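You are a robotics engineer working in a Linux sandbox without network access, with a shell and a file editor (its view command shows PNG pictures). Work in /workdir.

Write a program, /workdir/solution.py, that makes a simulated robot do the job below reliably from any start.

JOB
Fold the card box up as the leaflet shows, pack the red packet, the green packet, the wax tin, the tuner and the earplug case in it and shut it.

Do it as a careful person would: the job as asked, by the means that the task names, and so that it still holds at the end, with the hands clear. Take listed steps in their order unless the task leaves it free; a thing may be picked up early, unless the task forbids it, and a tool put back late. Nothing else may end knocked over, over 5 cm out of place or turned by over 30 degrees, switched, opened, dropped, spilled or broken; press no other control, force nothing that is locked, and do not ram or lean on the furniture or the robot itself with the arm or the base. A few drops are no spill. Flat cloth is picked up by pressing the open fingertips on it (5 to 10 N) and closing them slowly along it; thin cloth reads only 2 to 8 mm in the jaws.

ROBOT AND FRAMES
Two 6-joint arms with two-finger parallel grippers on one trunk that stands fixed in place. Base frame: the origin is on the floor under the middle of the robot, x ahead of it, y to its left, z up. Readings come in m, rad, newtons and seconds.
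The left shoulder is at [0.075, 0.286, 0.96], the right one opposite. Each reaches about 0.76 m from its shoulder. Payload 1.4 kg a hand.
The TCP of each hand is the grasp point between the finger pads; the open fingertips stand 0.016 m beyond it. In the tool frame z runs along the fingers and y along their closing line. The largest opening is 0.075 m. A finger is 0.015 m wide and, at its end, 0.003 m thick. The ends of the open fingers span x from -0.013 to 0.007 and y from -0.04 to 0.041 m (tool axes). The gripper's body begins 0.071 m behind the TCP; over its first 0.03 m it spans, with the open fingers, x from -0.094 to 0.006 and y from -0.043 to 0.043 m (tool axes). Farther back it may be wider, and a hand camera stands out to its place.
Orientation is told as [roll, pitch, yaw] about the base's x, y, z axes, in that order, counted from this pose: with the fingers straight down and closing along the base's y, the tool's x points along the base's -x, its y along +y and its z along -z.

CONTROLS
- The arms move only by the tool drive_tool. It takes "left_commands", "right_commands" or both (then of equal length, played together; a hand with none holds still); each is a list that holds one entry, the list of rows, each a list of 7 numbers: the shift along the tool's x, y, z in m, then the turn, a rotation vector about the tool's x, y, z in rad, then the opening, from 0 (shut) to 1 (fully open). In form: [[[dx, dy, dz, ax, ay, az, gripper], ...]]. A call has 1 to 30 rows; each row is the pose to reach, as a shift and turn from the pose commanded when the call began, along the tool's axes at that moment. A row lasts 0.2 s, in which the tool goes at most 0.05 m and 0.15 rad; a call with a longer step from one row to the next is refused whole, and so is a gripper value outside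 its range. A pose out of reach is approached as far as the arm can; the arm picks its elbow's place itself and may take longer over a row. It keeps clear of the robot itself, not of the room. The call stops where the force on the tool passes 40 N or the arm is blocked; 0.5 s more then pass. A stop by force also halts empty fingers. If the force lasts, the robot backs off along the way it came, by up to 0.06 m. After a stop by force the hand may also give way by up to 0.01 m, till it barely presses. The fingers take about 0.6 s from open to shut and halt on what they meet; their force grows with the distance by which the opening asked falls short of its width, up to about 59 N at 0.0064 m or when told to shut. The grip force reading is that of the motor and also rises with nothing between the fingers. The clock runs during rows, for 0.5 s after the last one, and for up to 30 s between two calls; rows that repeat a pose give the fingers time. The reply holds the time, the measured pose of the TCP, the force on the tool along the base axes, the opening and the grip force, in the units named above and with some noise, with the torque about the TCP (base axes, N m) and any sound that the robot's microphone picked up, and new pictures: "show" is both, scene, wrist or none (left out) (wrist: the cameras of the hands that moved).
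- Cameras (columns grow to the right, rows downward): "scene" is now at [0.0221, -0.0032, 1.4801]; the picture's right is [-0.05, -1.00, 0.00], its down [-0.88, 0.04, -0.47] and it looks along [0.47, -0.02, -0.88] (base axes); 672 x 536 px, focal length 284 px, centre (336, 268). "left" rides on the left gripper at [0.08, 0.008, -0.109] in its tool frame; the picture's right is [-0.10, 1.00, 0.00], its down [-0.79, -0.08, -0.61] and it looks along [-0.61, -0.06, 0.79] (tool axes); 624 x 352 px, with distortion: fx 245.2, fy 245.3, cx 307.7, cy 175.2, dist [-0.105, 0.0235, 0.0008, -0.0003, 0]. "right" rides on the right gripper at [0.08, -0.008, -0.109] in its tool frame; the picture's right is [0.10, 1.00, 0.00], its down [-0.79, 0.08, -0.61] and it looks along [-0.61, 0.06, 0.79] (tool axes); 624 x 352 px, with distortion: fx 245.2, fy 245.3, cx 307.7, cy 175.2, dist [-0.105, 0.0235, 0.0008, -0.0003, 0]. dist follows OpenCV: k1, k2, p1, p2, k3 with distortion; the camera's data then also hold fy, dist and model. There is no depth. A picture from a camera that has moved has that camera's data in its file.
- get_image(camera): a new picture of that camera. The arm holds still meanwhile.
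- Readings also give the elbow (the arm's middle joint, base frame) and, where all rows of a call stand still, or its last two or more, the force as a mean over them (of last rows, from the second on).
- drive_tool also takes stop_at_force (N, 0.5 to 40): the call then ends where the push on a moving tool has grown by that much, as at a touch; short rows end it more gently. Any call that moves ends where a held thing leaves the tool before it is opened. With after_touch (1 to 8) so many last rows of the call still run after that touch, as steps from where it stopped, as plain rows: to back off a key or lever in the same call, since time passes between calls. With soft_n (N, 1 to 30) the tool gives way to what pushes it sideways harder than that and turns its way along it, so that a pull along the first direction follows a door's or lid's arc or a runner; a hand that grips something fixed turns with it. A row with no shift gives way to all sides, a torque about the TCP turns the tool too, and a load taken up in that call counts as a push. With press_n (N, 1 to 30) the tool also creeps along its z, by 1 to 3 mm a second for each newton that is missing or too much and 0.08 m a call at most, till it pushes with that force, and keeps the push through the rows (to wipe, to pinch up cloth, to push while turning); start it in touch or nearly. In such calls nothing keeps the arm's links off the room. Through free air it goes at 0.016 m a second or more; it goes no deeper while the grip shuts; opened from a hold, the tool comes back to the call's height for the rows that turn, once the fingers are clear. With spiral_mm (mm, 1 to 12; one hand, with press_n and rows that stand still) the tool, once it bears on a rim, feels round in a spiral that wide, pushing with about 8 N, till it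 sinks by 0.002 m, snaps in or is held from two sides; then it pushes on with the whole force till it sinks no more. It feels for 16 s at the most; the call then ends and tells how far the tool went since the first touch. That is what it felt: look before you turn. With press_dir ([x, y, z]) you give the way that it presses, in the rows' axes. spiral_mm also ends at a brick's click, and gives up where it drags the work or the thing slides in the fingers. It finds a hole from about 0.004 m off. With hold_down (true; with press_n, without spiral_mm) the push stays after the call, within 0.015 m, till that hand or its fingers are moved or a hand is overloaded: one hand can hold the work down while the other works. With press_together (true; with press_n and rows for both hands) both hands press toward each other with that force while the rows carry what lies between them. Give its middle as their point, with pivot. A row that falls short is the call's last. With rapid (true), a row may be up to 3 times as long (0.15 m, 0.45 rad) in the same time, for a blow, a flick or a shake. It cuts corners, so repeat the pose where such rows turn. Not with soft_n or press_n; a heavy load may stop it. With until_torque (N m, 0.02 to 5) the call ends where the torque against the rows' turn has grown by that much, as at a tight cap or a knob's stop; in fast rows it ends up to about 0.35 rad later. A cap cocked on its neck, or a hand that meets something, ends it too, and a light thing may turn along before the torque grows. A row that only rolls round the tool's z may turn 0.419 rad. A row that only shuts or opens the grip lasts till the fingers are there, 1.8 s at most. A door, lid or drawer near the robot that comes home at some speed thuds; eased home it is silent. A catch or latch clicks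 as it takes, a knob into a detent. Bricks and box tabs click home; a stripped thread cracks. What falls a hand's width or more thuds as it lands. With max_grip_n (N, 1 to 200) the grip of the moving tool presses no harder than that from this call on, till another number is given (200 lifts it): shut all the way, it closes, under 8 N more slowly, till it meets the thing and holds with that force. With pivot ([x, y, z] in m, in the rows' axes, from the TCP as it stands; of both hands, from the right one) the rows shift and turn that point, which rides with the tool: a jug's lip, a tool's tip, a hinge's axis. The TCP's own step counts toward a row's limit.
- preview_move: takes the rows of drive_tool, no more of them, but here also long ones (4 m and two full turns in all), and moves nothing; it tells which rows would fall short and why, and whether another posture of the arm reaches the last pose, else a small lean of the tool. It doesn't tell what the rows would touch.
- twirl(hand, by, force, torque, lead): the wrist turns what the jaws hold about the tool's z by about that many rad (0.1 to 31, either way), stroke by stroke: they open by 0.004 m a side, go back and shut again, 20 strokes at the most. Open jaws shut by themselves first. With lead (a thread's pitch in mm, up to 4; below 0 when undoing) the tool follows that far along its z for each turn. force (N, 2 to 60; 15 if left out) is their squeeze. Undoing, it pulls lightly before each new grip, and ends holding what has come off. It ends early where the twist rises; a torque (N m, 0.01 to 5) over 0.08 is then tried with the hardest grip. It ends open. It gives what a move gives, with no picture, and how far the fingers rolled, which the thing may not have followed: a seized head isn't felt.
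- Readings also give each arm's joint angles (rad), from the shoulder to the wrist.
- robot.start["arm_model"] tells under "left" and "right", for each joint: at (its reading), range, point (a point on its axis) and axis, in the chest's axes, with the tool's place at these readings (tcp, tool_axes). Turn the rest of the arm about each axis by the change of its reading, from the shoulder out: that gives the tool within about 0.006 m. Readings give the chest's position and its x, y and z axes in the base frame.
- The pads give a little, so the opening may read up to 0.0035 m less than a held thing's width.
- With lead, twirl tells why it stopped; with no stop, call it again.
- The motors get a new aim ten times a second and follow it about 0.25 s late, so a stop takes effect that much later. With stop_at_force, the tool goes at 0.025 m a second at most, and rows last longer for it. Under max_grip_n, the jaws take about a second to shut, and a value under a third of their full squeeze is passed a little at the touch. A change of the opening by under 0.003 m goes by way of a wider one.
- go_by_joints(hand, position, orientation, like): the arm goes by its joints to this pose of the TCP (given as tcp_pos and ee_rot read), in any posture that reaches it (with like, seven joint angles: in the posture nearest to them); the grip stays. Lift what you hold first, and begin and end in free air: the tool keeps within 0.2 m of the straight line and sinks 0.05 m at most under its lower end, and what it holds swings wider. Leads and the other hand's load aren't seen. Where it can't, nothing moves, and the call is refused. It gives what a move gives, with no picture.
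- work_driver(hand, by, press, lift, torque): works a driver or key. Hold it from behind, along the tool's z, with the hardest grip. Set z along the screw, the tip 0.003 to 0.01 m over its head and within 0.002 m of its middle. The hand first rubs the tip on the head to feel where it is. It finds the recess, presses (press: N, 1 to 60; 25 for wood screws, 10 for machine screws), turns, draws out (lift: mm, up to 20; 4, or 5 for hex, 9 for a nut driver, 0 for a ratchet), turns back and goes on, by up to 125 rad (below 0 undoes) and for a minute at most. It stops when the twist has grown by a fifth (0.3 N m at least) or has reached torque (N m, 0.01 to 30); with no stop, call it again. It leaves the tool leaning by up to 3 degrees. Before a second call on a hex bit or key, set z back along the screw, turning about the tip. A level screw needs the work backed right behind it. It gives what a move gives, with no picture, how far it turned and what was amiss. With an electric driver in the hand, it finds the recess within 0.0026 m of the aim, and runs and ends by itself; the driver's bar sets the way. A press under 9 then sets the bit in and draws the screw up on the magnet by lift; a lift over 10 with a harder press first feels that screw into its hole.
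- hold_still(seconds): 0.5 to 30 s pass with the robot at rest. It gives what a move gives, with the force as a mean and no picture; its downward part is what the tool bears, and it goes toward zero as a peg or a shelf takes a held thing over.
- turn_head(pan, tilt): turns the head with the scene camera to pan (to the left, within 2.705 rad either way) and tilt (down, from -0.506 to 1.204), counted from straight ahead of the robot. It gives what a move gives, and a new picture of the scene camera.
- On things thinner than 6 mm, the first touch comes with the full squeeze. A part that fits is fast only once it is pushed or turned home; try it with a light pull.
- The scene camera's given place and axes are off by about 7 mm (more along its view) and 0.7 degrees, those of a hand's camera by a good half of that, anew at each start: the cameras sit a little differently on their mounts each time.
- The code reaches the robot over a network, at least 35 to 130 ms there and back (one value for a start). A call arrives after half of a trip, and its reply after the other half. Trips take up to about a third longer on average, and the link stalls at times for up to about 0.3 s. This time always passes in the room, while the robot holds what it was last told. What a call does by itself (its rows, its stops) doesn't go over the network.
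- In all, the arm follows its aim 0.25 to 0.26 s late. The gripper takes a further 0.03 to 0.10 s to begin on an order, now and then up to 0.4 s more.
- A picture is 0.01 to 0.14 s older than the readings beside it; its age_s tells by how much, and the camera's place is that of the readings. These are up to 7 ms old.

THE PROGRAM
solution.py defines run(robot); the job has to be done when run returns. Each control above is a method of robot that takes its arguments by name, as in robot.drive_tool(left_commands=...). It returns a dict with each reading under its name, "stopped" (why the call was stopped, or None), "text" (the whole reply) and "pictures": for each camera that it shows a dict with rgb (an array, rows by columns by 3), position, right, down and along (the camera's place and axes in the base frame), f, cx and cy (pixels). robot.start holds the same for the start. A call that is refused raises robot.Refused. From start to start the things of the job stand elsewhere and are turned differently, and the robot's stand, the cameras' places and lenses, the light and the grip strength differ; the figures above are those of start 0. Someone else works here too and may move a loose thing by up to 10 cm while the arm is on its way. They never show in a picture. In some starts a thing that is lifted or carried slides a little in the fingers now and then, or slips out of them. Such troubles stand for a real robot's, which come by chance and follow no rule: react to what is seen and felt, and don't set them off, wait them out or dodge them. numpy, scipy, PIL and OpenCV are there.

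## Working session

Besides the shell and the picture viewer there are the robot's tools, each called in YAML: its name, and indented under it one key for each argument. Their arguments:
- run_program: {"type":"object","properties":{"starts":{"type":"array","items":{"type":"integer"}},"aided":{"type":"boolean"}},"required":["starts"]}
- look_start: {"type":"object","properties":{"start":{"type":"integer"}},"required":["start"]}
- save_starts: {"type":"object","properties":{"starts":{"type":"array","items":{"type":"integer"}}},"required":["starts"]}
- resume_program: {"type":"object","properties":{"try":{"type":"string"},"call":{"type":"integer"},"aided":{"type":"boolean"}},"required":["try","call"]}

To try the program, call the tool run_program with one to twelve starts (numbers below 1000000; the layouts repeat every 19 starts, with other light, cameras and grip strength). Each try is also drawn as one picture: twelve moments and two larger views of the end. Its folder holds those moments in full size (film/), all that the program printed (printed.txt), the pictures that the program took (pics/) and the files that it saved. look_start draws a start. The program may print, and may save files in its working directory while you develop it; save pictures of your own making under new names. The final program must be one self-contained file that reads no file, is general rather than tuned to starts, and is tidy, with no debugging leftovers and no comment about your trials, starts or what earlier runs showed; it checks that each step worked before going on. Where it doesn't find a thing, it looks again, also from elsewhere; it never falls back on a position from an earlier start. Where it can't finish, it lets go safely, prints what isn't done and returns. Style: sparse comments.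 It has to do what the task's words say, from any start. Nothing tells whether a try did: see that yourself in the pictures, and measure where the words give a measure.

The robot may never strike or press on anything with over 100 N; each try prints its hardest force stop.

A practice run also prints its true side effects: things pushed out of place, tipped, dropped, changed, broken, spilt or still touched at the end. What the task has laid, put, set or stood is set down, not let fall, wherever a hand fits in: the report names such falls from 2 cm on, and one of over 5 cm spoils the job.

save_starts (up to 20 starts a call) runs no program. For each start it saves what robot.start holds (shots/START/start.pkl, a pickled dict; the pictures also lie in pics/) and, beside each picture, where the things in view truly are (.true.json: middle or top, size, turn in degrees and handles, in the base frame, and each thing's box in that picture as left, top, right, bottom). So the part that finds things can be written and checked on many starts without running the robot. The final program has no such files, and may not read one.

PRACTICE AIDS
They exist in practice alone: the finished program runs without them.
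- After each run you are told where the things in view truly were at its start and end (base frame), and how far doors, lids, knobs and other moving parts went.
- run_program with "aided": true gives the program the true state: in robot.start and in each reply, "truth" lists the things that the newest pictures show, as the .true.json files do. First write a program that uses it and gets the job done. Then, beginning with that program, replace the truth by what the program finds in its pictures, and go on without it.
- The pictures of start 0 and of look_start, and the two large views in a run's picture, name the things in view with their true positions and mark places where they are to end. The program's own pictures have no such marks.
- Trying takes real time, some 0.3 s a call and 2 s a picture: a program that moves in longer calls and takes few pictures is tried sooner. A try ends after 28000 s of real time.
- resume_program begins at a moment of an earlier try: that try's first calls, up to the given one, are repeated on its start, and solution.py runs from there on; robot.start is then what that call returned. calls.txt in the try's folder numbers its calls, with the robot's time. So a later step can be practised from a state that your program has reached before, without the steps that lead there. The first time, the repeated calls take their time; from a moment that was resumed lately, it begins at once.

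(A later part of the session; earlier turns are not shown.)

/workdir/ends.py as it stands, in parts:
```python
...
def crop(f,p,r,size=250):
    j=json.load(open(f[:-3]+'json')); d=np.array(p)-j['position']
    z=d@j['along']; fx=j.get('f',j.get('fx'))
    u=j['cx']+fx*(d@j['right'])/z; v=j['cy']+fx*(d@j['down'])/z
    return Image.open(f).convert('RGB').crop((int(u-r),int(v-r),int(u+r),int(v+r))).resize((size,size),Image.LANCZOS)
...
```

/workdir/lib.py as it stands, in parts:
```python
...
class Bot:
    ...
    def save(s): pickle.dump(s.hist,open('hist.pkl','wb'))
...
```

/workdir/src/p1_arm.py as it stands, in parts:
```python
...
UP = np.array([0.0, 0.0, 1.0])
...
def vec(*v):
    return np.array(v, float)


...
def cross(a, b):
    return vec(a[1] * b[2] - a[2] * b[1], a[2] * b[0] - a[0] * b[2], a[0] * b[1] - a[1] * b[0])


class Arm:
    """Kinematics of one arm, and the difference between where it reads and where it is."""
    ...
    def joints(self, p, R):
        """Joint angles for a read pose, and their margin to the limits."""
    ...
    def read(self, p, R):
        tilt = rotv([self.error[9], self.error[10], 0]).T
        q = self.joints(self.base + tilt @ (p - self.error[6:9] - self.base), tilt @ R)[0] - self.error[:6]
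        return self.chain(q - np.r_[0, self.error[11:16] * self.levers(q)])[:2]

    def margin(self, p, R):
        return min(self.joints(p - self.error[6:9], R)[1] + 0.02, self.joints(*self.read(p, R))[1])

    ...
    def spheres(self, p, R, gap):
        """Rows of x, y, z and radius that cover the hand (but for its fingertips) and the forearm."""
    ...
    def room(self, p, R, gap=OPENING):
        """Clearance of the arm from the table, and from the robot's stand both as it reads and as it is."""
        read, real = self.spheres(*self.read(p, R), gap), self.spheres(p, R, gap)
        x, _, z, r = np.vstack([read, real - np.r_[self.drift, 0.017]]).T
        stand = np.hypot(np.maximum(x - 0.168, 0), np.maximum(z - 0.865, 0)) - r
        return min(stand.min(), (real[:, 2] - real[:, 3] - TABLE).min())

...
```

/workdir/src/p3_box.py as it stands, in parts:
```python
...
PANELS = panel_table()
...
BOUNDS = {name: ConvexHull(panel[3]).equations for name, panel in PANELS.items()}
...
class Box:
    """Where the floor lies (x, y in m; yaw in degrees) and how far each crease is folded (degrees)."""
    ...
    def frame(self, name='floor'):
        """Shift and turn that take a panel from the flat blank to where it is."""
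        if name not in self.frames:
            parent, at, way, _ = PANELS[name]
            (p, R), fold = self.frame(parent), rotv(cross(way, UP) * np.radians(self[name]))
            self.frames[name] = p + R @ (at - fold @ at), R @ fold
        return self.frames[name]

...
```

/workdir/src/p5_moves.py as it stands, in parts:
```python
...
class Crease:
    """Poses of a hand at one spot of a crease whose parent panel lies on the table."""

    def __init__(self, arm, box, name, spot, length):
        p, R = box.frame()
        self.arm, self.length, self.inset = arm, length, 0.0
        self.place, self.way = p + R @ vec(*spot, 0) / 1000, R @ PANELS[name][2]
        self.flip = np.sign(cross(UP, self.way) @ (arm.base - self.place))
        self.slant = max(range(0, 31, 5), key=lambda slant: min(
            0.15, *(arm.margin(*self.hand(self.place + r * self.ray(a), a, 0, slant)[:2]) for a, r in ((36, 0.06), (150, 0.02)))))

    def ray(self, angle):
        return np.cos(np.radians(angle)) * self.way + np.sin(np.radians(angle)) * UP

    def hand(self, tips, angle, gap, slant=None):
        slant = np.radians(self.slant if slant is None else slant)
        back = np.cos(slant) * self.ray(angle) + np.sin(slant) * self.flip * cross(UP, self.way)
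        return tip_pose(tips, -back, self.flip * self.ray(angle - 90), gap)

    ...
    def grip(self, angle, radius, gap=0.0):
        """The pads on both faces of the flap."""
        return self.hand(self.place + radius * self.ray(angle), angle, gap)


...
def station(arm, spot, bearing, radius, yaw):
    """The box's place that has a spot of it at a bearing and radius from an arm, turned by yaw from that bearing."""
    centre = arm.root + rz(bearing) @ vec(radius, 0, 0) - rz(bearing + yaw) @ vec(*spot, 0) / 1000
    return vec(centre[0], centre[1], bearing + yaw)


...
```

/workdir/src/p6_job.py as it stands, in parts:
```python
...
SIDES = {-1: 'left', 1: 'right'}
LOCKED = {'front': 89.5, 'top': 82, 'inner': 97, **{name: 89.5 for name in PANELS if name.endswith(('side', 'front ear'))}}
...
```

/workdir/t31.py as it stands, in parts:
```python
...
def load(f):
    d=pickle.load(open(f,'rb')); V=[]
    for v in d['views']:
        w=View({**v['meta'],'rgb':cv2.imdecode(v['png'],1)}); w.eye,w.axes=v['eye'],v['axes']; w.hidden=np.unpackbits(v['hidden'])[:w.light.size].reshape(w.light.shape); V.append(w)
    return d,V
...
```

```bash
cd /workdir; cat src/p3_box.py; ls runs/102_start308/pics | head -30
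```

```text
def mirrored(half):
    return half + [(-x, y) for x, y in half[::-1]]


def panel_table():
    """Each panel of the blank: parent, a point on its crease, the way it lies from there, outline (mm)."""
    table = {
        'floor': (None, (0, 0), (0, 1), mirrored([(91.5, -71.5), (91.5, 71.5)])),
        'front': ('floor', (0, -71.5), (0, -1), mirrored([(89.5, -116.5), (89.5, -71.5)])),
        'top': ('front', (0, -116.5), (0, -1), mirrored([(89, -123.5), (89, -116.5)])),
        'inner': ('top', (0, -123.5), (0, -1), mirrored(
            [(33, -166), (36, -169), (65, -169), (68, -166), (86.5, -166), (89, -123.5)])),
        'back': ('floor', (0, 71.5), (0, 1), mirrored([(89.5, 71.5), (89.5, 116.5)])),
        'lid': ('back', (0, 116.5), (0, 1), mirrored([(86.5, 116.5), (86.5, 249.5)])),
        'flap': ('lid', (0, 249.5), (0, 1), mirrored([(83, 249.5), (69, 287)]))}
    for s, side in ((1, 'right'), (-1, 'left')):
        for name, parent, (x, y), (u, v), outline in (
                ('side', 'floor', (91.5, 0), (1, 0), [(91.5, -68.5), (136.5, -68.5), (136.5, 68.5), (91.5, 68.5)]),
                ('front ear', side + ' side', (115, -68.5), (0, -1),
                 [(94.5, -126.5), (125.5, -126.5), (135, -107), (135, -68.5), (94.5, -68.5)]),
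                ('back ear', side + ' side', (115, 68.5), (0, 1),
                 [(94.5, 68.5), (135, 68.5), (135, 101), (123.5, 120.7), (94.5, 120.7)]),
                ('wing', 'lid', (86.5, 190), (1, 0),
                 [(86.5, 121), (100, 129), (110, 140), (118, 152), (124.5, 167), (124.5, 229), (86.5, 242.7)])):
            table[f'{side} {name}'] = (parent, (s * x, y), (s * u, v), [(s * a, b) for a, b in outline[::s]])
    return {name: (parent, vec(*at, 0) / 1000, vec(*way, 0), np.array(outline) / 1000)
            for name, (parent, at, way, outline) in table.items()}


PANELS = panel_table()
CARD = 0.003


def edge_points(name, step=0.005):
    """Points on a panel's free edges and on its crease: place, outward way, whether on the crease."""
    parent, at, way, outline = PANELS[name]
    rows = []
    for a, b in zip(outline, np.roll(outline, -1, 0)):
        length, along = np.linalg.norm(b - a), unit(b - a)
        out = vec(along[1], -along[0], 0)
        if any(p == name and w @ out > 0.999 for p, _, w, _ in PANELS.values()):
            continue
        crease = parent is not None and way @ out < -0.999
        rows += [[*(a + along * s), 0, *out, crease] for s in np.arange(0.003, length - 0.002, step)]
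    return np.array(rows).reshape(-1, 7)


def lineage(name):
    return [name] + lineage(PANELS[name][0]) if name else []


EDGES = {name: edge_points(name) for name in PANELS}
BOUNDS = {name: ConvexHull(panel[3]).equations for name, panel in PANELS.items()}
HANGS_ON = {name: np.array([name in lineage(other) for other in PANELS]) for name in PANELS}


class Box:
    """Where the floor lies (x, y in m; yaw in degrees) and how far each crease is folded (degrees)."""

    def __init__(self, x, y, yaw, **folds):
        self.state = {'x': x, 'y': y, 'yaw': yaw, **dict.fromkeys(PANELS, 0.0), **folds}
        self.frames = {'floor': (vec(x, y, TABLE + CARD / 2), rz(yaw))}

    def __getitem__(self, key):
        return self.state[key]

    def changed(self, changes):
        return Box(**{**self.state, **changes})

    @property
    def place(self):
        return vec(self['x'], self['y'], self['yaw'])

    def rim(self):
        """Points along the free edges, in the floor's frame."""
        home = self.changed({'x': 0, 'y': 0, 'yaw': 0})
        frames = ((home.frame(name), e[e[:, 6] == 0, :3]) for name, e in EDGES.items())
        return np.vstack([points @ R.T + p for (p, R), points in frames])[::7]

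    def frame(self, name='floor'):
        """Shift and turn that take a panel from the flat blank to where it is."""
        if name not in self.frames:
            parent, at, way, _ = PANELS[name]
            (p, R), fold = self.frame(parent), rotv(cross(way, UP) * np.radians(self[name]))
            self.frames[name] = p + R @ (at - fold @ at), R @ fold
        return self.frames[name]

    def corners(self, name):
        p, R = self.frame(name)
        return PANELS[name][3] @ R[:, :2].T + p

    def motion(self, key, points, panels):
        """How points on these panels move as one figure of the state grows."""
        if key in ('x', 'y'):
            return np.eye(3)['xy'.index(key)]
        if key == 'yaw':
            return np.radians(np.cross(UP, points - self.at(0, 0, 0)))
        (p, R), (_, at, way, _) = self.frame(key), PANELS[key]
        return np.radians(np.cross(R @ cross(way, UP), points - p - R @ at)) * HANGS_ON[key][panels, None]

    def at(self, x, y, z):
        """A point given in mm from the floor's middle, z from the table."""
        return vec(self['x'], self['y'], TABLE) + rz(self['yaw']) @ vec(x, y, z) / 1000

    def edges(self, eye):
        """Edge points seen from a place: point, outward way, way along, whether a crease, whether on the outline, panel."""
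        parts = []
        for i, (name, e) in enumerate(EDGES.items()):
            p, R = self.frame(name)
            face = np.tile(R[:, 2] * np.sign((eye - p) @ R[:, 2]) * CARD / 2, (len(e), 1))
            parts.append((e[:, :3] @ R.T + p + face, face, e[:, 3:6] @ R.T, e[:, [4, 3, 5]] * [-1, 1, 1] @ R.T, e[:, 6] > 0, np.full(len(e), i)))
        points, face, out, along, crease, panel = map(np.concatenate, zip(*parts))
        seen = self.depth(eye, points) > 1 - 0.004 / np.linalg.norm(points - eye, axis=1)
        behind = 2 * face * ((((eye - points) * out).sum(1) > 0) & (points[:, 2] > TABLE + 1.5 * CARD))[:, None]
        outline = np.isinf(self.depth(eye, points - behind + 0.008 * out)) & ~crease
        return [part[seen] for part in (points - behind * outline[:, None], out, along, crease, outline, panel)]

    def depth(self, eye, points):
        """How far along the rays from the eye to these points the card is met first."""
        nearest = np.full(len(points), np.inf)
        for name in PANELS:
            p, R = self.frame(name)
            start, rays = (eye - p) @ R, (points - eye) @ R
            t = -start[2] / (rays[:, 2] + 1e-12)
            met = (start + t[:, None] * rays) * [1, 1, 0] + UP
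            hit = ((BOUNDS[name] @ met.T).max(0) < 0) & (t > 0)
            nearest[hit] = np.minimum(nearest[hit], t[hit])
        return nearest
000_left.json
000_left.png
000_right.json
000_right.png
000_scene.json
000_scene.png
004_scene.json
004_scene.png
006_scene.json
006_scene.png
009_left.json
009_left.png
011_left.json
011_left.png
014_left.json
014_left.png
016_left.json
016_left.png
019_left.json
019_left.png
021_left.json
021_left.png
024_left.json
024_left.png
026_left.json
026_left.png
029_left.json
029_left.png
031_left.json
031_left.png
```

```bash
cd /workdir && python - <<'E'
from PIL import Image
im=Image.open('runs/102_start308/pics/004_scene.png').convert('RGB'); print(im.size)
im.save('view/m1.png')
im.crop((270,0,470,130)).resize((1200,780),Image.LANCZOS).save('view/m2.png')
E
```

```text
(672, 536)
```

View /workdir/view/m2.png

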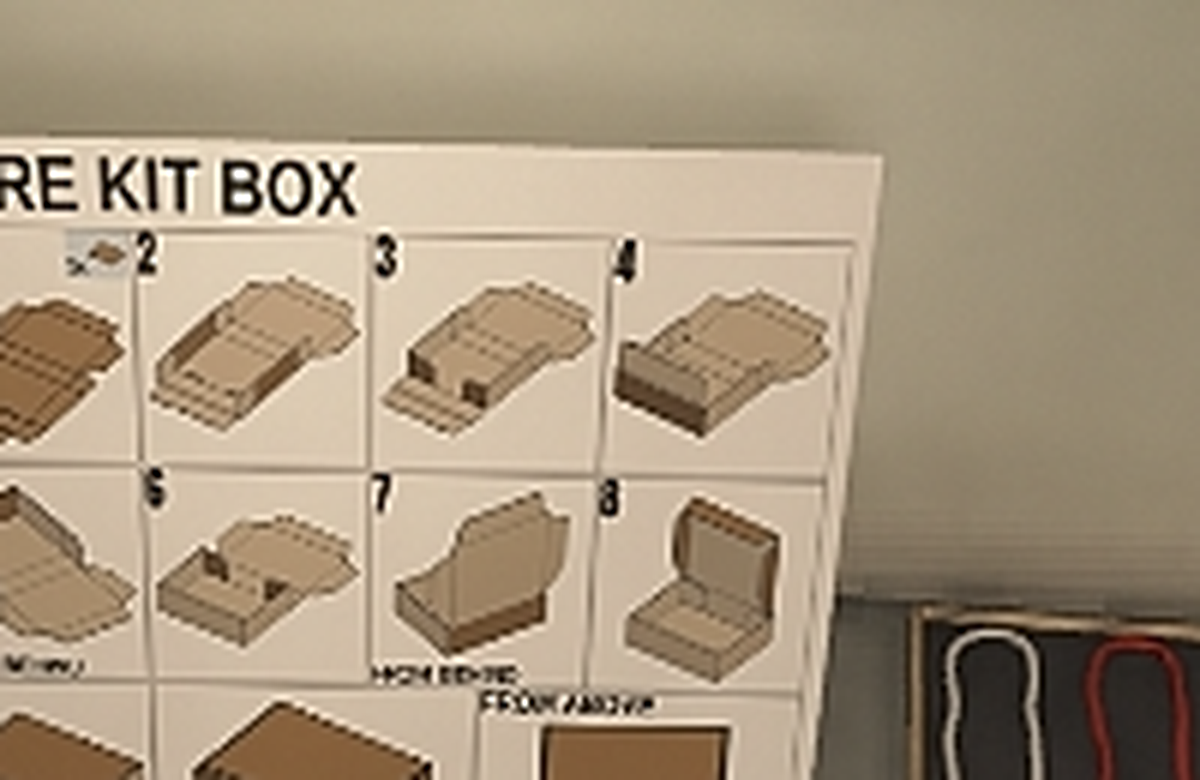

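```bash
cd /workdir && cp -r src good/src_v4 && cat dev.py exp.py stub.py dry.py L.sh T.sh
```

```text
"""dev harness: loads src/*.py into one namespace, with logging"""
import glob, pickle, os, time, traceback
os.environ.setdefault('OPENBLAS_NUM_THREADS','1')
import numpy as np
np.set_printoptions(suppress=True,precision=1,linewidth=250)
_log=None; T0=time.time()
def note(*a):
    global _log
    a=[round(float(x),2) if isinstance(x,(float,np.floating)) else x for x in a]
    if os.getcwd()=='/workdir': print(*a); return
    if _log is None: _log=open('log.txt','w')
    print(*a,file=_log,flush=True)
for f in sorted(glob.glob('/workdir/src/p*.py')): exec(compile(open(f).read(),f,'exec'))
SHORT={'left wing':'lw','right wing':'rw','right front ear':'rfe','left front ear':'lfe','right back ear':'rbe','left back ear':'lbe','right side':'rs','left side':'ls'}
MINE={'wall top':'top','inner wall':'inner','front wall':'front','back wall':'back','lid flap':'flap','left lid wing':'left wing','right lid wing':'right wing'}
class Spy:
    """wraps the robot: counts calls and keeps the truth"""
    gauge=None; zt=(0,0)
    def __init__(s,robot):
        s.robot=robot; s.start=robot.start; s.Refused=robot.Refused; s.n=0; s.hist=[]; s.true={}; s.seen={}; s.shown={}; s.things={}; s.take(robot.start)
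    def take(s,r):
        for t in r.get('truth',[]):
            s.things[t['name']]=t
            if t['name']=='card box': s.true.update(x=t['centre'][0],y=t['centre'][1],yaw=t['yaw']); s.zt=(t['centre'][2]*1e3-721.5,t['tilt'])
            elif 'now' in t: n=t['name'][9:]; n=MINE.get(n,n); s.true[n]=t['now']; s.seen[n]=s.n
    def news(s):
        o=[]; d=dict(s.true)
        if 'x' in d: d.update(x=d['x']*1e3,y=d['y']*1e3,z=s.zt[0],tilt=s.zt[1])
        for k,v in d.items():
            if abs(v-s.shown.get(k,0))>(6 if k in 'xy' else 2.1): s.shown[k]=v; o.append(f"{SHORT.get(k,k)}={v:.0f}")
        return ' '.join(o)
    def setgauge(s,box): s.gauge=(vec(s.true['x'],s.true['y'],0),vec(box['x'],box['y'],0),box['yaw']-s.true['yaw'])
    def box(s):
        b=Box(**s.true)
        if s.gauge is None: return b
        a,c,d=s.gauge;p=c+rz(d)@(vec(b['x'],b['y'],0)-a)
        return b.changed(dict(x=p[0],y=p[1],yaw=b['yaw']+d))
    def __getattr__(s,k):
        def f(**kw):
            s.n+=1; r=getattr(s.robot,k)(**kw); s.take(r); return r
        return f
JOB=[]; MODE=['true']; _tr=None
_drive=Hands.drive
def drive(s,rows,options):
    global _tr
    try: return _drive(s,rows,options)
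    finally:
        if MODE[0]!='dry' and JOB and JOB[0].box:
            r=s.reply; b=JOB[0].box; Y=rz(b['yaw']); o=[]; f=lambda v,k: ','.join(f'{x:.{k}f}' for x in v)
            extra=[l[:160] for l in r['text'].split('\n') if l and not l.startswith(('left_','right_','t:','chest','head','left joints','right joints','stops so'))]
            for h in rows:
                p,R=s.pose(h); o.append(f"{h[0]}({f((p+R[:,2]*FINGERTIP-b.at(0,0,0))@Y*1e3,0)}) e({f((p-s.aim(h)[0])@Y*1e3,0)}) F({f(r[h+'_wrist_force']@Y,0)}) g{s.gap(h)*1e3:.1f}/{s.squeeze(h):.0f}")
            _tr=_tr or [open('trace.txt','w'),{}]; old=s.robot.shown; s.robot.shown=_tr[1]
            print(s.robot.n,where()[-1],*o,s.robot.news(),*extra,file=_tr[0],flush=True); s.robot.shown=old
Hands.drive=drive
def trace(e): return [f'{f.name}:{f.lineno}' for f in traceback.extract_tb(e.__traceback__) if f.filename[-12:-10]!='p2' and '/src/' in f.filename][-3:]
def where(): return [f'{f.name}:{f.lineno}' for f in traceback.extract_stack() if any(k in f.filename for k in('p4_','p6','p7','p8','exp'))]
def mark(J,what):
    if MODE[0]=='dry': return
    R=J.robot
    if R.gauge is None and 'x' in R.true: R.setgauge(J.box)
    pickle.dump(({k:v for k,v in J.hands.__dict__.items() if k not in('robot','reply')},{k:v for k,v in J.__dict__.items() if k not in('robot','hands')},(R.true,R.gauge,R.things)),open(f'state{R.n}.pkl','wb'))
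    note(f'@{R.n}',what.replace('folding the ',''))
def begin(robot,run=None,n=0):
    if run: robot.start={**robot.start,'pictures':pickle.load(open('/workdir/shots/0/start.pkl','rb'))['pictures']}
    J=Job(robot); JOB[:]=[J]
    if run:
        h,j,(true,robot.gauge,things)=pickle.load(open(glob.glob(f'/workdir/runs/{run}')[0]+f'/state{n}.pkl','rb'))
        J.hands.__dict__.update(h); J.__dict__.update(j); robot.true={**true,**robot.true}; robot.things={**things,**robot.things}; robot.n=n; robot.news()
        if MODE[0]=='dry': robot.robot.at={h:(*J.hands.sent[h],J.hands.opening[h]) for h in J.hands.sent}; J.hands.reply=robot.robot.reply()
    return J
_look=Bench.look; _watch=Bench.watch
def watch(s):
    views=_watch(s)
    if MODE[0]!='dry':
        R=s.robot
        pickle.dump(dict(views=[dict(png=cv2.imencode('.png',s.hands.shots[k]['rgb'])[1],meta={a:b for a,b in s.hands.shots[k].items() if a!='rgb'},eye=v.eye,axes=v.axes,hidden=np.packbits(v.hidden>0)) for k,v in zip(('scene','right','left'),views)],
            prior=LOOK[0],changes=LOOK[1],true=R.box().state if R.true else None,fresh=[k for k,n in R.seen.items() if n>R.n-4],things=R.things,gauge=R.gauge),open(f'look{R.n:03d}.pkl','wb'))
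    LOOK[2:]=[views]; return views
Bench.watch=watch; LOOK=[None,None]
_picture=Hands.picture
def picture(s,name):
    v=Hands.last=_picture(s,name); Hands.shots[name]=s.reply['pictures'][name]; return v
Hands.picture=picture; Hands.shots={}
def look(s,changes=None,**k):
    R=s.robot; LOOK[:]=[s.box.state,changes]; old=s.box
    if MODE[0]=='dry':
        s.watch(); s.expect(changes or {})
        if s.box['front']>50: s.hands.clicks=2
        return
    if MODE[0]=='eye': _look(s,changes,**k)
    else:
        views=s.watch(); R.true.update({k:v for k,v in (changes or {}).items() if R.seen.get(k,0)<R.n-6})
        s.box=refine(views[:1],R.box(),{'x':.01,'y':.01,'yaw':3},(4,3,2))
    if R.true:
        t=R.box(); d={k:(s.box[k]-t[k])*(1e3 if k in 'xy' else 1) for k in t.state if k in PLACE or R.seen.get(k,0)>R.n-4}
        note('  >',R.news(),*[f'!{SHORT.get(k,k)}{v:+.0f}' for k,v in d.items() if abs(v)>(2.5 if k in PLACE else 5)],*[f'?{SHORT.get(k,k)}{s.box[k]:.0f}' for k in changes or {} if k not in d])
    else: note('  >',*[f"{SHORT.get(k,k)}={v*(1e3 if k in 'xy' else 1):.0f}" for k,v in s.box.state.items() if abs(v-old[k])>(.008 if k in 'xy' else 4)])
Bench.look=look
_seek=Job.seek
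def seek(s,camera,things,reach):
    if MODE[0]=='dry': return things if camera!='scene' else [Thing(t.name,s.box.at(*GOODS[t.name][1],0) if t.name in DONE else (.45+.05*i,-.3+.07*(i%2)),85,1.5) for i,t in enumerate(things)]
    found=_seek(s,camera,things,reach); R=s.robot; v=Hands.last; k=camera
    pickle.dump(dict(views=[dict(png=cv2.imencode('.png',s.hands.shots[k]['rgb'])[1],meta={a:b for a,b in s.hands.shots[k].items() if a!='rgb'},eye=v.eye,axes=v.axes,hidden=np.packbits(v.hidden>0))],camera=k,asked=things,found=found,reach=reach,grey=s.grey[k],box=s.box.state,things=R.things),open(f'seek{R.n:03d}.pkl','wb'))
    return found
Job.seek=seek; DONE=set(); _pack=Job.pack
def pack(s,name):
    DONE.add(name); _pack(s,name); R=s.robot; t=s.goods[name]
    if MODE[0]!='dry':
        note('  seen',t and ((t.place-s.box.at(0,0,0))@rz(s.box['yaw']))[:2]*1e3,t and t.score,*(['true',((vec(*R.things[name]['centre'])-vec(R.true['x'],R.true['y'],.732))@rz(R.true['yaw']))*1e3,R.things[name].get('yaw',0)-R.true['yaw']] if name in R.things else []))
Job.pack=pack
class Fake:
    class Refused(Exception): pass
    def __init__(s):
        s.at={h:(vec(.3,y,.9),DOWN,.075) for h,y in(('left',.4),('right',-.4))}; s.start=s.reply(); s.rows=0; s.arms={h:Arm(h) for h in s.at}
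        s.start['pictures']=pickle.load(open('/workdir/shots/0/start.pkl','rb'))['pictures']; s.held=.002
    def reply(s):
        r={'text':'','stopped':None}
        for h,(p,R,g) in s.at.items(): r.update({h+'_tcp_pos':p-getattr(s,'lag',0)*(h=='right'),h+'_ee_rot':Rotation.from_matrix(R@DOWN).as_euler('xyz'),h+'_finger_gap':.05 if abs(g-.02)<1e-6 else g if g>1e-6 else s.held,h+'_gripper_force':0,h+'_wrist_force':np.zeros(3)})
        return r
    def drive_tool(s,**k):
        rows={h:k.get(h+'_commands',[[]])[0] for h in s.at}; at0=dict(s.at); m=(1,); near=(1,)
        for i in range(max(map(len,rows.values()))):
            s.rows+=1
            for h,(p,R,g) in at0.items():
                if rows[h]:
                    r=rows[h][i]; s.at[h]=(p+R@r[:3],R@rotv(r[3:6]),r[6]*.075)
                    if s.at[h][0][2]>.728: m=min(m,(round(s.arms[h].room(*s.arms[h].real(*s.at[h][:2]),s.at[h][2]),3),h,i))
            a,b=(s.arms[h].spheres(*s.arms[h].real(*s.at[h][:2]),s.at[h][2]) for h in s.at); d=(np.linalg.norm(a[:,None,:3]-b[None,:,:3],axis=2)-a[:,None,3]-b[None,:,3]); near=min(near,(round(d.min(),3),*map(int,np.unravel_index(d.argmin(),d.shape)),i))
        if 'swing(rest + 2' in ''.join(traceback.format_stack()[:-1]): s.lag=rz(JOB[0].box['yaw'])@vec(0,.03,.04)
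        else: s.lag=0
        if m[0]<.002: print('ROOM',*m,where()[-2:])
        if near[0]<.02: print('NEAR',*near,where()[-2:])
        return s.reply()
    def hold_still(s,**k): return s.reply()
    def go_by_joints(s,**k): return s.reply()
from dev import *
MODE[0]='eye'
class Stop(Exception): pass
def main(robot):
    global FROM
    if isinstance(FROM,list):
        def off(c):
            return abs(float(open(f'/workdir/runs/{c[0]}/calls.txt').readlines()[c[1]-1].split()[1])-robot.start['t'])
        FROM=min(FROM,key=off)
    J=begin(robot,*FROM)
    if not FROM: J.prepare()
    else:
        at=[l.split(' ',1)[1].strip() for l in open(f'/workdir/runs/{FROM[0]}/log.txt') if l.startswith(f'@{FROM[1]} ')]; old=Bench.achieve
        def achieve(s,what,*a):
            if at and what.replace('folding the ','')!=at[0]: return
            at.clear(); old(s,what,*a[:3],2)
        Bench.achieve=achieve
    if STOP:
        def stop(*a): raise Stop()
        setattr(Job,STOP,stop)
    J.fold_up(); J.fill(); J.close()
FROM=()
STOP=None
import sys, time
sys.path.insert(0,'/workdir')
import dev, exp
def run(robot):
    spy=dev.Spy(robot)
    try: exp.main(spy)
    except Exception as e: dev.note('ERR',dev.trace(e),repr(e))
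    dev.note('END',spy.n,'calls',round(time.time()-dev.T0),'s wall',round(time.process_time()),'s cpu')
import dev,traceback
from dev import *
dev.MODE[0]='dry'; dev.Hands.picture=lambda s,n:None
dev.note=lambda *a:a[0] in('unreachable','TROUBLE') and print(*a)
r=dev.Fake(); robot=dev.Spy(r)
try:
    J=begin(robot); J.box=Box(.37,.17,-97); J.clutter=Clutter.__new__(Clutter); J.clutter.distance=np.ones((200,260))
    J.fold_up(); J.find_goods()
    for n in GOODS: r.held=GOODS[n][0][1]/1e3; J.pack(n)
    J.fill(); J.close(); print('dry ok',r.rows*.2,'s',robot.n,'calls')
except Exception as e: print('DRY ERR',[f'{f.name}:{f.lineno}' for f in traceback.extract_tb(e.__traceback__)][1:],repr(e))
for d in $(ls -d /workdir/runs/* | tail -${1:-1}); do echo "== $(basename $d)"; sed -E 's/  +/ /g; s/\[ /[/g' $d/log.txt; done
awk -v a=$2 -v b=$3 '$1>=a && $1<=b' /workdir/runs/$1/trace.txt | cut -c1-${4:-260}
```

```bash
cd /workdir && cat src/p4b_track.py col.py; sed -n 1,60p src/p5b_push.py; ls runs | tail -32 | tr '\n' ' '
```

```text
PLACE = ['x', 'y', 'yaw']


def refine(views, box, spreads, reaches):
    """Fit the box's state to the edges in the pictures; spreads tells how far each figure may be off."""
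    keys, start = list(spreads), box
    scale = vec(*spreads.values())
    for reach in reaches:
        rows, gaps = [], []
        for view in views:
            points, found, normal, panel = match_edges(view, box, reach)
            pixels = view.project(points)
            rows.append(np.array([((view.project(points + 1e-3 * box.motion(key, points, panel)) - pixels) * normal).sum(1)
                                  for key in keys]).T * 1e3 * scale)
            gaps.append(((found - pixels) * normal).sum(1))
        rows, gaps, step = np.vstack(rows), np.concatenate(gaps), np.zeros(len(keys))
        moved = vec(*(box[key] - start[key] for key in keys)) / scale
        for width in (reach / 2, reach / 4, reach / 6):
            weight = 1 / (1 + ((gaps - rows @ step) / width) ** 2)
            step = np.linalg.solve(rows.T * weight @ rows + np.eye(len(keys)), rows.T @ (weight * gaps) - moved)
        box = box.changed({key: box[key] + by for key, by in zip(keys, step * scale)})
    return box


def silhouette(view, box):
    shape = np.zeros(view.light.shape, np.uint8)
    for name in PANELS:
        cv2.fillConvexPoly(shape, np.int32(view.project(box.corners(name)).clip(-2000, 2000) * 16), 1, shift=4)
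    return shape


def card_map(view, box):
    """From 1 where the picture has the card's colour to -1 where it has not."""
    shape = silhouette(view, box)
    near = (cv2.dilate(shape, np.ones((41, 41))) > 0) & (view.hidden == 0)
    table, card = np.percentile(view.brown[near], (15, 80)) if near.any() else (0, 1)
    level = (view.brown - table) / (card - table + 1e-6)
    return np.clip(np.minimum(4 * level - 2, 9 - 4 * level), -1, 1) * (view.hidden == 0)


def support(views, maps, box):
    """How well the pictures bear out the box's edges and outline."""
    total = sum(0.06 * cards[silhouette(view, box) > 0].sum() for view, cards in zip(views, maps))
    for view in views:
        _, _, crease, _, pixels, normal, length = edges_in(view, box)
        (u, v), (a, b) = normal.T, sample(view.ridges, pixels).T
        total += ((np.maximum(0, a * (u * u - v * v) + b * 2 * u * v) - 0.25) * np.sqrt(np.minimum(length, 0.7)))[view.sees(pixels) & ~crease].sum()
    return total


def track(views, box, unsure, loose):
    """The box as the pictures show it; unsure creases may stand at any angle, loose ones may have given a little."""
    place = {'x': 0.01, 'y': 0.01, 'yaw': 3}
    found = find_outline(views[0], box, range(-30, 31, 3), 1.0)[0]
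    maps = [card_map(view, found) for view in views[:2]]
    box = max((refine(views[:1], guess, place, (6, 4, 3)) for guess in (box, found)), key=lambda guess: support(views, maps, guess))
    for name in sorted(unsure, key=lambda name: len(lineage(name))) * (1 + (len(unsure) > 1)):
        angles = np.r_[box[name], np.arange(0, 94, 2) if name in ('back', 'lid') else np.arange(0, 118, 4)]
        scores = [support(views, maps, box.changed({name: angle})) - min(7, 0.3 * abs(angle - box[name])) for angle in angles]
        box = refine(views, box.changed({name: angles[np.argmax(scores)]}), {**place, name: 5}, (3,))
    for name in loose:
        give = max(range(-30, 19, 6), key=lambda by: support(views, maps, box.changed({name: box[name] + by})) - 12 * (by != 0))
        box = box.changed({name: box[name] + give})
    return refine(views, box, {**place, **dict.fromkeys(loose, 0.25), **dict.fromkeys(unsure, 4)}, (4, 3, 2))
from kin import *
NAMES=['tip','fmid','fbase','fbase2','body','motor','cam','stalk','m5','m4','fore']
RAD=np.array([.003,.01,.015,.015,.018,.03,.02,.008,.033,.04,.035])
def spheres(h,p,R,g):
    q,_=ik(h,p,R); _,_,(S,E,P,W)=fk(h,q)
    L=[];y=g*0.0375
    for s in (1,-1):
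        L+=[(0,(-.003,s*(y+.001),.013)),(1,(-.005,s*(y+.002),-.01)),(1,(-.005,s*(y+.006),-.035)),(1,(-.02,s*(y+.006),-.035)),(2,(-.003,s*(y+.01),-.06)),(3,(-.05,s*(y+.01),-.065))]
        L+=[(4,(x,s*.027,-.086)) for x in (-.01,-.044,-.078)]
    L+=[(5,(-.044,0,z)) for z in (-.11,-.14,-.175)]+[(6,(.088,.008*SIDE[h],-.12)),(7,(.04,0,-.135))]
    K=[k for k,_ in L];X=[p+R@v for _,v in L]
    d=(W-P)/0.074;n=np.cross(UP,P-S);n/=np.linalg.norm(n);a=np.cross(d,n)
    K+=[8,9];X+=[W+a*0.06,P]
    for t in (.15,.3,.45,.6,.75,.9): K.append(10);X.append(P+(E-P)*t)
    return np.array(X),np.array(K)
def clear(h,p,R,g=1):
    X,K=spheres(h,p,R,g);r=RAD[K]
    return (np.hypot(np.maximum(X[:,0]-0.168,0),np.maximum(0,X[:,2]-0.865))-r).min(),(X[:,2]-r-0.72)[K>1].min()


class Clutter:
    """How far each place of the table is from the other things on it."""

    LOW, HIGH, STEP = vec(0.0, -0.5), vec(1.0, 0.8), 0.005

    def __init__(self, view, box):
        shade = np.log(view.rgb + 25)
        busy = cv2.morphologyEx(shade, cv2.MORPH_GRADIENT, np.ones((3, 3))).max(2)
        taken = np.uint8(view.plan(busy, self.LOW, self.HIGH, self.STEP, TABLE) > 0.25)
        card = np.zeros_like(taken)
        for _, _, _, outline in PANELS.values():
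            cv2.fillPoly(card, [np.int32(self.cells(np.array([box.at(x, y, 0) for x, y in outline * 1000])))], 1)
        taken[cv2.dilate(card, np.ones((7, 7))) > 0] = 0
        taken[:int(TABLE_FROM / self.STEP)] = 0
        self.distance = cv2.distanceTransform(1 - taken, cv2.DIST_L2, 5) * self.STEP

    def cells(self, points):
        return ((points[..., :2] - self.LOW) / self.STEP)[..., ::-1]

    def gap(self, points):
        i, j = (np.clip(np.int32((points[..., k] - self.LOW[k]) / self.STEP), 0, n - 1) for k, n in enumerate(self.distance.shape))
        return self.distance[i, j]

    def crowding(self, places, rim):
        """How much of an outline lies on or near other things when the box is at these places."""
        return np.maximum(0, 1 - self.gap(spread_out(places, rim)) / 0.02).mean(-1)


def spread_out(places, points):
    """Points of the box's frame on the table, for each row of x, y and yaw."""
    flat = (points[..., 0] + 1j * points[..., 1]) * np.exp(1j * np.radians(places[..., 2:]))
    return places[..., None, :2] + np.stack([flat.real, flat.imag], -1)


def pushes():
    """Ways to push the flat blank by an edge: the spot, the way inward, and the places it then goes through."""
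    balance, gyration, found = vec(0, 0.054, 0), 0.132, []
    spots = [((136.5, y), (-1, 0)) for y in (-88, -45, 0, 45, 85)] + [((124.5, 200), (-1, 0)), ((87.5, -148), (-1, 0))]
    spots += [((x, 287), (0, -1)) for x in (12, 50)] + [((x, -167), (0, 1)) for x in (12, 50)]
    for (at, way), s, skew, length in itertools.product(spots, (1, -1), (-0.18, 0.18), (0.025, 0.05, 0.08, 0.12, 0.17, 0.22)):
        spot, inward = vec(s * at[0], at[1], 0) / 1000, vec(s * way[0], way[1], 0)
        force = inward + skew * cross(UP, inward)
        spin = cross(spot - balance, force)[2] / gyration ** 2
        pole = balance + cross(UP, force) / spin
        turns = np.linspace(0, np.degrees(length / np.linalg.norm(spot - pole)) * np.sign(spin), 5)
        found.append((spot, inward, [[*(pole - rz(a) @ pole)[:2], a] for a in turns]))
    return [np.array(part) for part in zip(*found)]


def plan_push(arm, box, clutter):
    """The first of up to three pushes that bring the blank to its first station, as the fingertip's path."""
    spots, inward, steps = pushes()
    places, costs, firsts, best = box.place[None], np.zeros(1), None, (np.inf, 0)
    for _ in range(3):
        ways = np.concatenate([spread_out(places[:, None], steps), places[:, None, None, 2:] + steps[..., 2:]], -1)
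        tips = spread_out(ways[:, :, [0, 0, 1, 2, 3, 4]], (spots[:, None] - inward[:, None] * np.c_[[0.022] + [0.004] * 5])[:, :, None])[..., 0, :]
        reach = np.linalg.norm(tips - arm.root[:2], axis=-1)
        barred = (reach < 0.21) | (reach > 0.57) | (tips[..., 0] < TABLE_FROM) | (clutter.gap(tips) < 0.025)
098_start202 098_start203 098_start204 098_start205 098_start206 098_start207 098_start208 098_start211 099_start200 099_start21 099_start211 099_start40 100_start21 101_start204 101_start209 101_start21 101_start210 101_start211 101_start212 101_start213 101_start215 101_start217 102_start300 102_start301 102_start302 102_start303 102_start304 102_start305 102_start306 102_start307 102_start308 102_start309 
```

```bash
cd /workdir && python - <<'E'
s=open('src/p5_moves.py').read()
s=s.replace('''    """Poses of a hand at one spot of a crease whose parent panel lies on the table."""
''','''    """Poses of a hand at one spot of a crease of the lid, or of a panel that lies on the table."""
''')
s=s.replace("""        p, R = box.frame()
        self.arm, self.length, self.inset = arm, length, 0.0
        self.place, self.way = p + R @ vec(*spot, 0) / 1000, R @ PANELS[name][2]
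        self.flip = np.sign(cross(UP, self.way) @ (arm.base - self.place))
""","""        p, R = box.frame('lid' if PANELS[name][0] == 'lid' else 'floor')
        self.arm, self.length, self.inset = arm, length, 0.0
        self.place, self.way, self.up = p + R @ vec(*spot, 0) / 1000, R @ PANELS[name][2], R[:, 2]
        self.flip = np.sign(cross(self.up, self.way) @ (arm.base - self.place))
""")
s=s.replace("np.sin(np.radians(angle)) * UP\n\n    def hand","np.sin(np.radians(angle)) * self.up\n\n    def hand")
s=s.replace("self.flip * cross(UP, self.way)","self.flip * cross(self.up, self.way)")
open('src/p5_moves.py','w').write(s)
E
cat > t50.py <<'E'
from dev import *
E=pickle.load(open('errs.pkl','rb'))
def cloud(box,skip):
    P=[];N=[]
    for n in PANELS:
        if n in skip: continue
        o=PANELS[n][3]; g=np.mgrid[o[:,0].min():o[:,0].max()+1e-4:.005,o[:,1].min():o[:,1].max()+1e-4:.005].reshape(2,-1).T
        g=g[(BOUNDS[n]@np.c_[g,np.ones(len(g))].T).max(0)<1e-6]; p,R=box.frame(n); P.append(g@R[:,:2].T+p); N+=[n]*len(g)
    return np.vstack(P),N
def hit(arm,pose,C):
    S=arm.spheres(*pose); d=np.linalg.norm(S[:,None,:3]-C[0],axis=2)-S[:,3:]; i,j=np.unravel_index(d.argmin(),d.shape); return round(d.min()*1e3),int(i),C[1][j]
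BASE={**LOCKED,'right back ear':93,'left back ear':93,'flap':32,'lid':3}
if __name__=='__main__':
    arm=Arm('left')
    for back in (25,43):
      for s in (1,-1):
        name=f'{SIDES[s]} wing'; res=[]
        for yaw,rad,slant in itertools.product((-120,-105,-90,-75,-60,-45),(.38,.42,.46,.50),(-30,-15,0,15,30)):
            box=Box(*station(arm,(86.5*s,71.5+131*np.cos(np.radians(back))),-15,rad,yaw),back=back,**BASE); c=Crease(arm,box,name,(86.5*s,198),.038); c.slant=slant
            poses=[c.grip(a,.014) for a in range(15,152,17)]+[c.grip(15,.06,.03),c.grip(90,.055,.03)]
            m=min(arm.margin(*p[:2]) for p in poses)
            if m>0:
                C=cloud(box,[name]); q=np.array([arm.joints(*p[:2])[0] for p in poses[:-2]])
                res.append((round(m,2),yaw,rad,slant,round(min(arm.room(*p) for p in poses)*1e3),min(hit(arm,p,C) for p in poses),(box.place*[1e3,1e3,1]).round(),np.degrees(np.ptp(q,axis=0)).round()[3:]))
        print(back,name)
        for r in sorted(res,key=lambda r:-r[0])[:12]: print('  ',*r)
E
python t50.py
```

```text
25 right wing
   0.07 -105 0.38 15 13 (3, 19, 'left wing') [ 306.  372. -120.] [110. 151.  71.]
   0.06 -105 0.42 15 13 (4, 17, 'left back ear') [ 344.  361. -120.] [127. 150.  61.]
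   0.01 -105 0.46 15 13 (4, 17, 'left back ear') [ 383.  351. -120.] [137. 149.  55.]
25 left wing
   0.07 -75 0.38 15 0 (3, 19, 'right wing') [237. 115. -90.] [110. 151.  71.]
   0.06 -75 0.42 15 0 (5, 19, 'right wing') [275. 105. -90.] [127. 150.  61.]
   0.01 -75 0.46 15 0 (8, 19, 'right wing') [314.  94. -90.] [137. 149.  55.]
43 right wing
   0.0 -105 0.38 0 36 (-4, 6, 'flap') [ 325.  360. -120.] [112. 143. 160.]
43 left wing
   0.0 -75 0.38 0 25 (-4, 13, 'flap') [260. 115. -90.] [112. 143. 160.]
```

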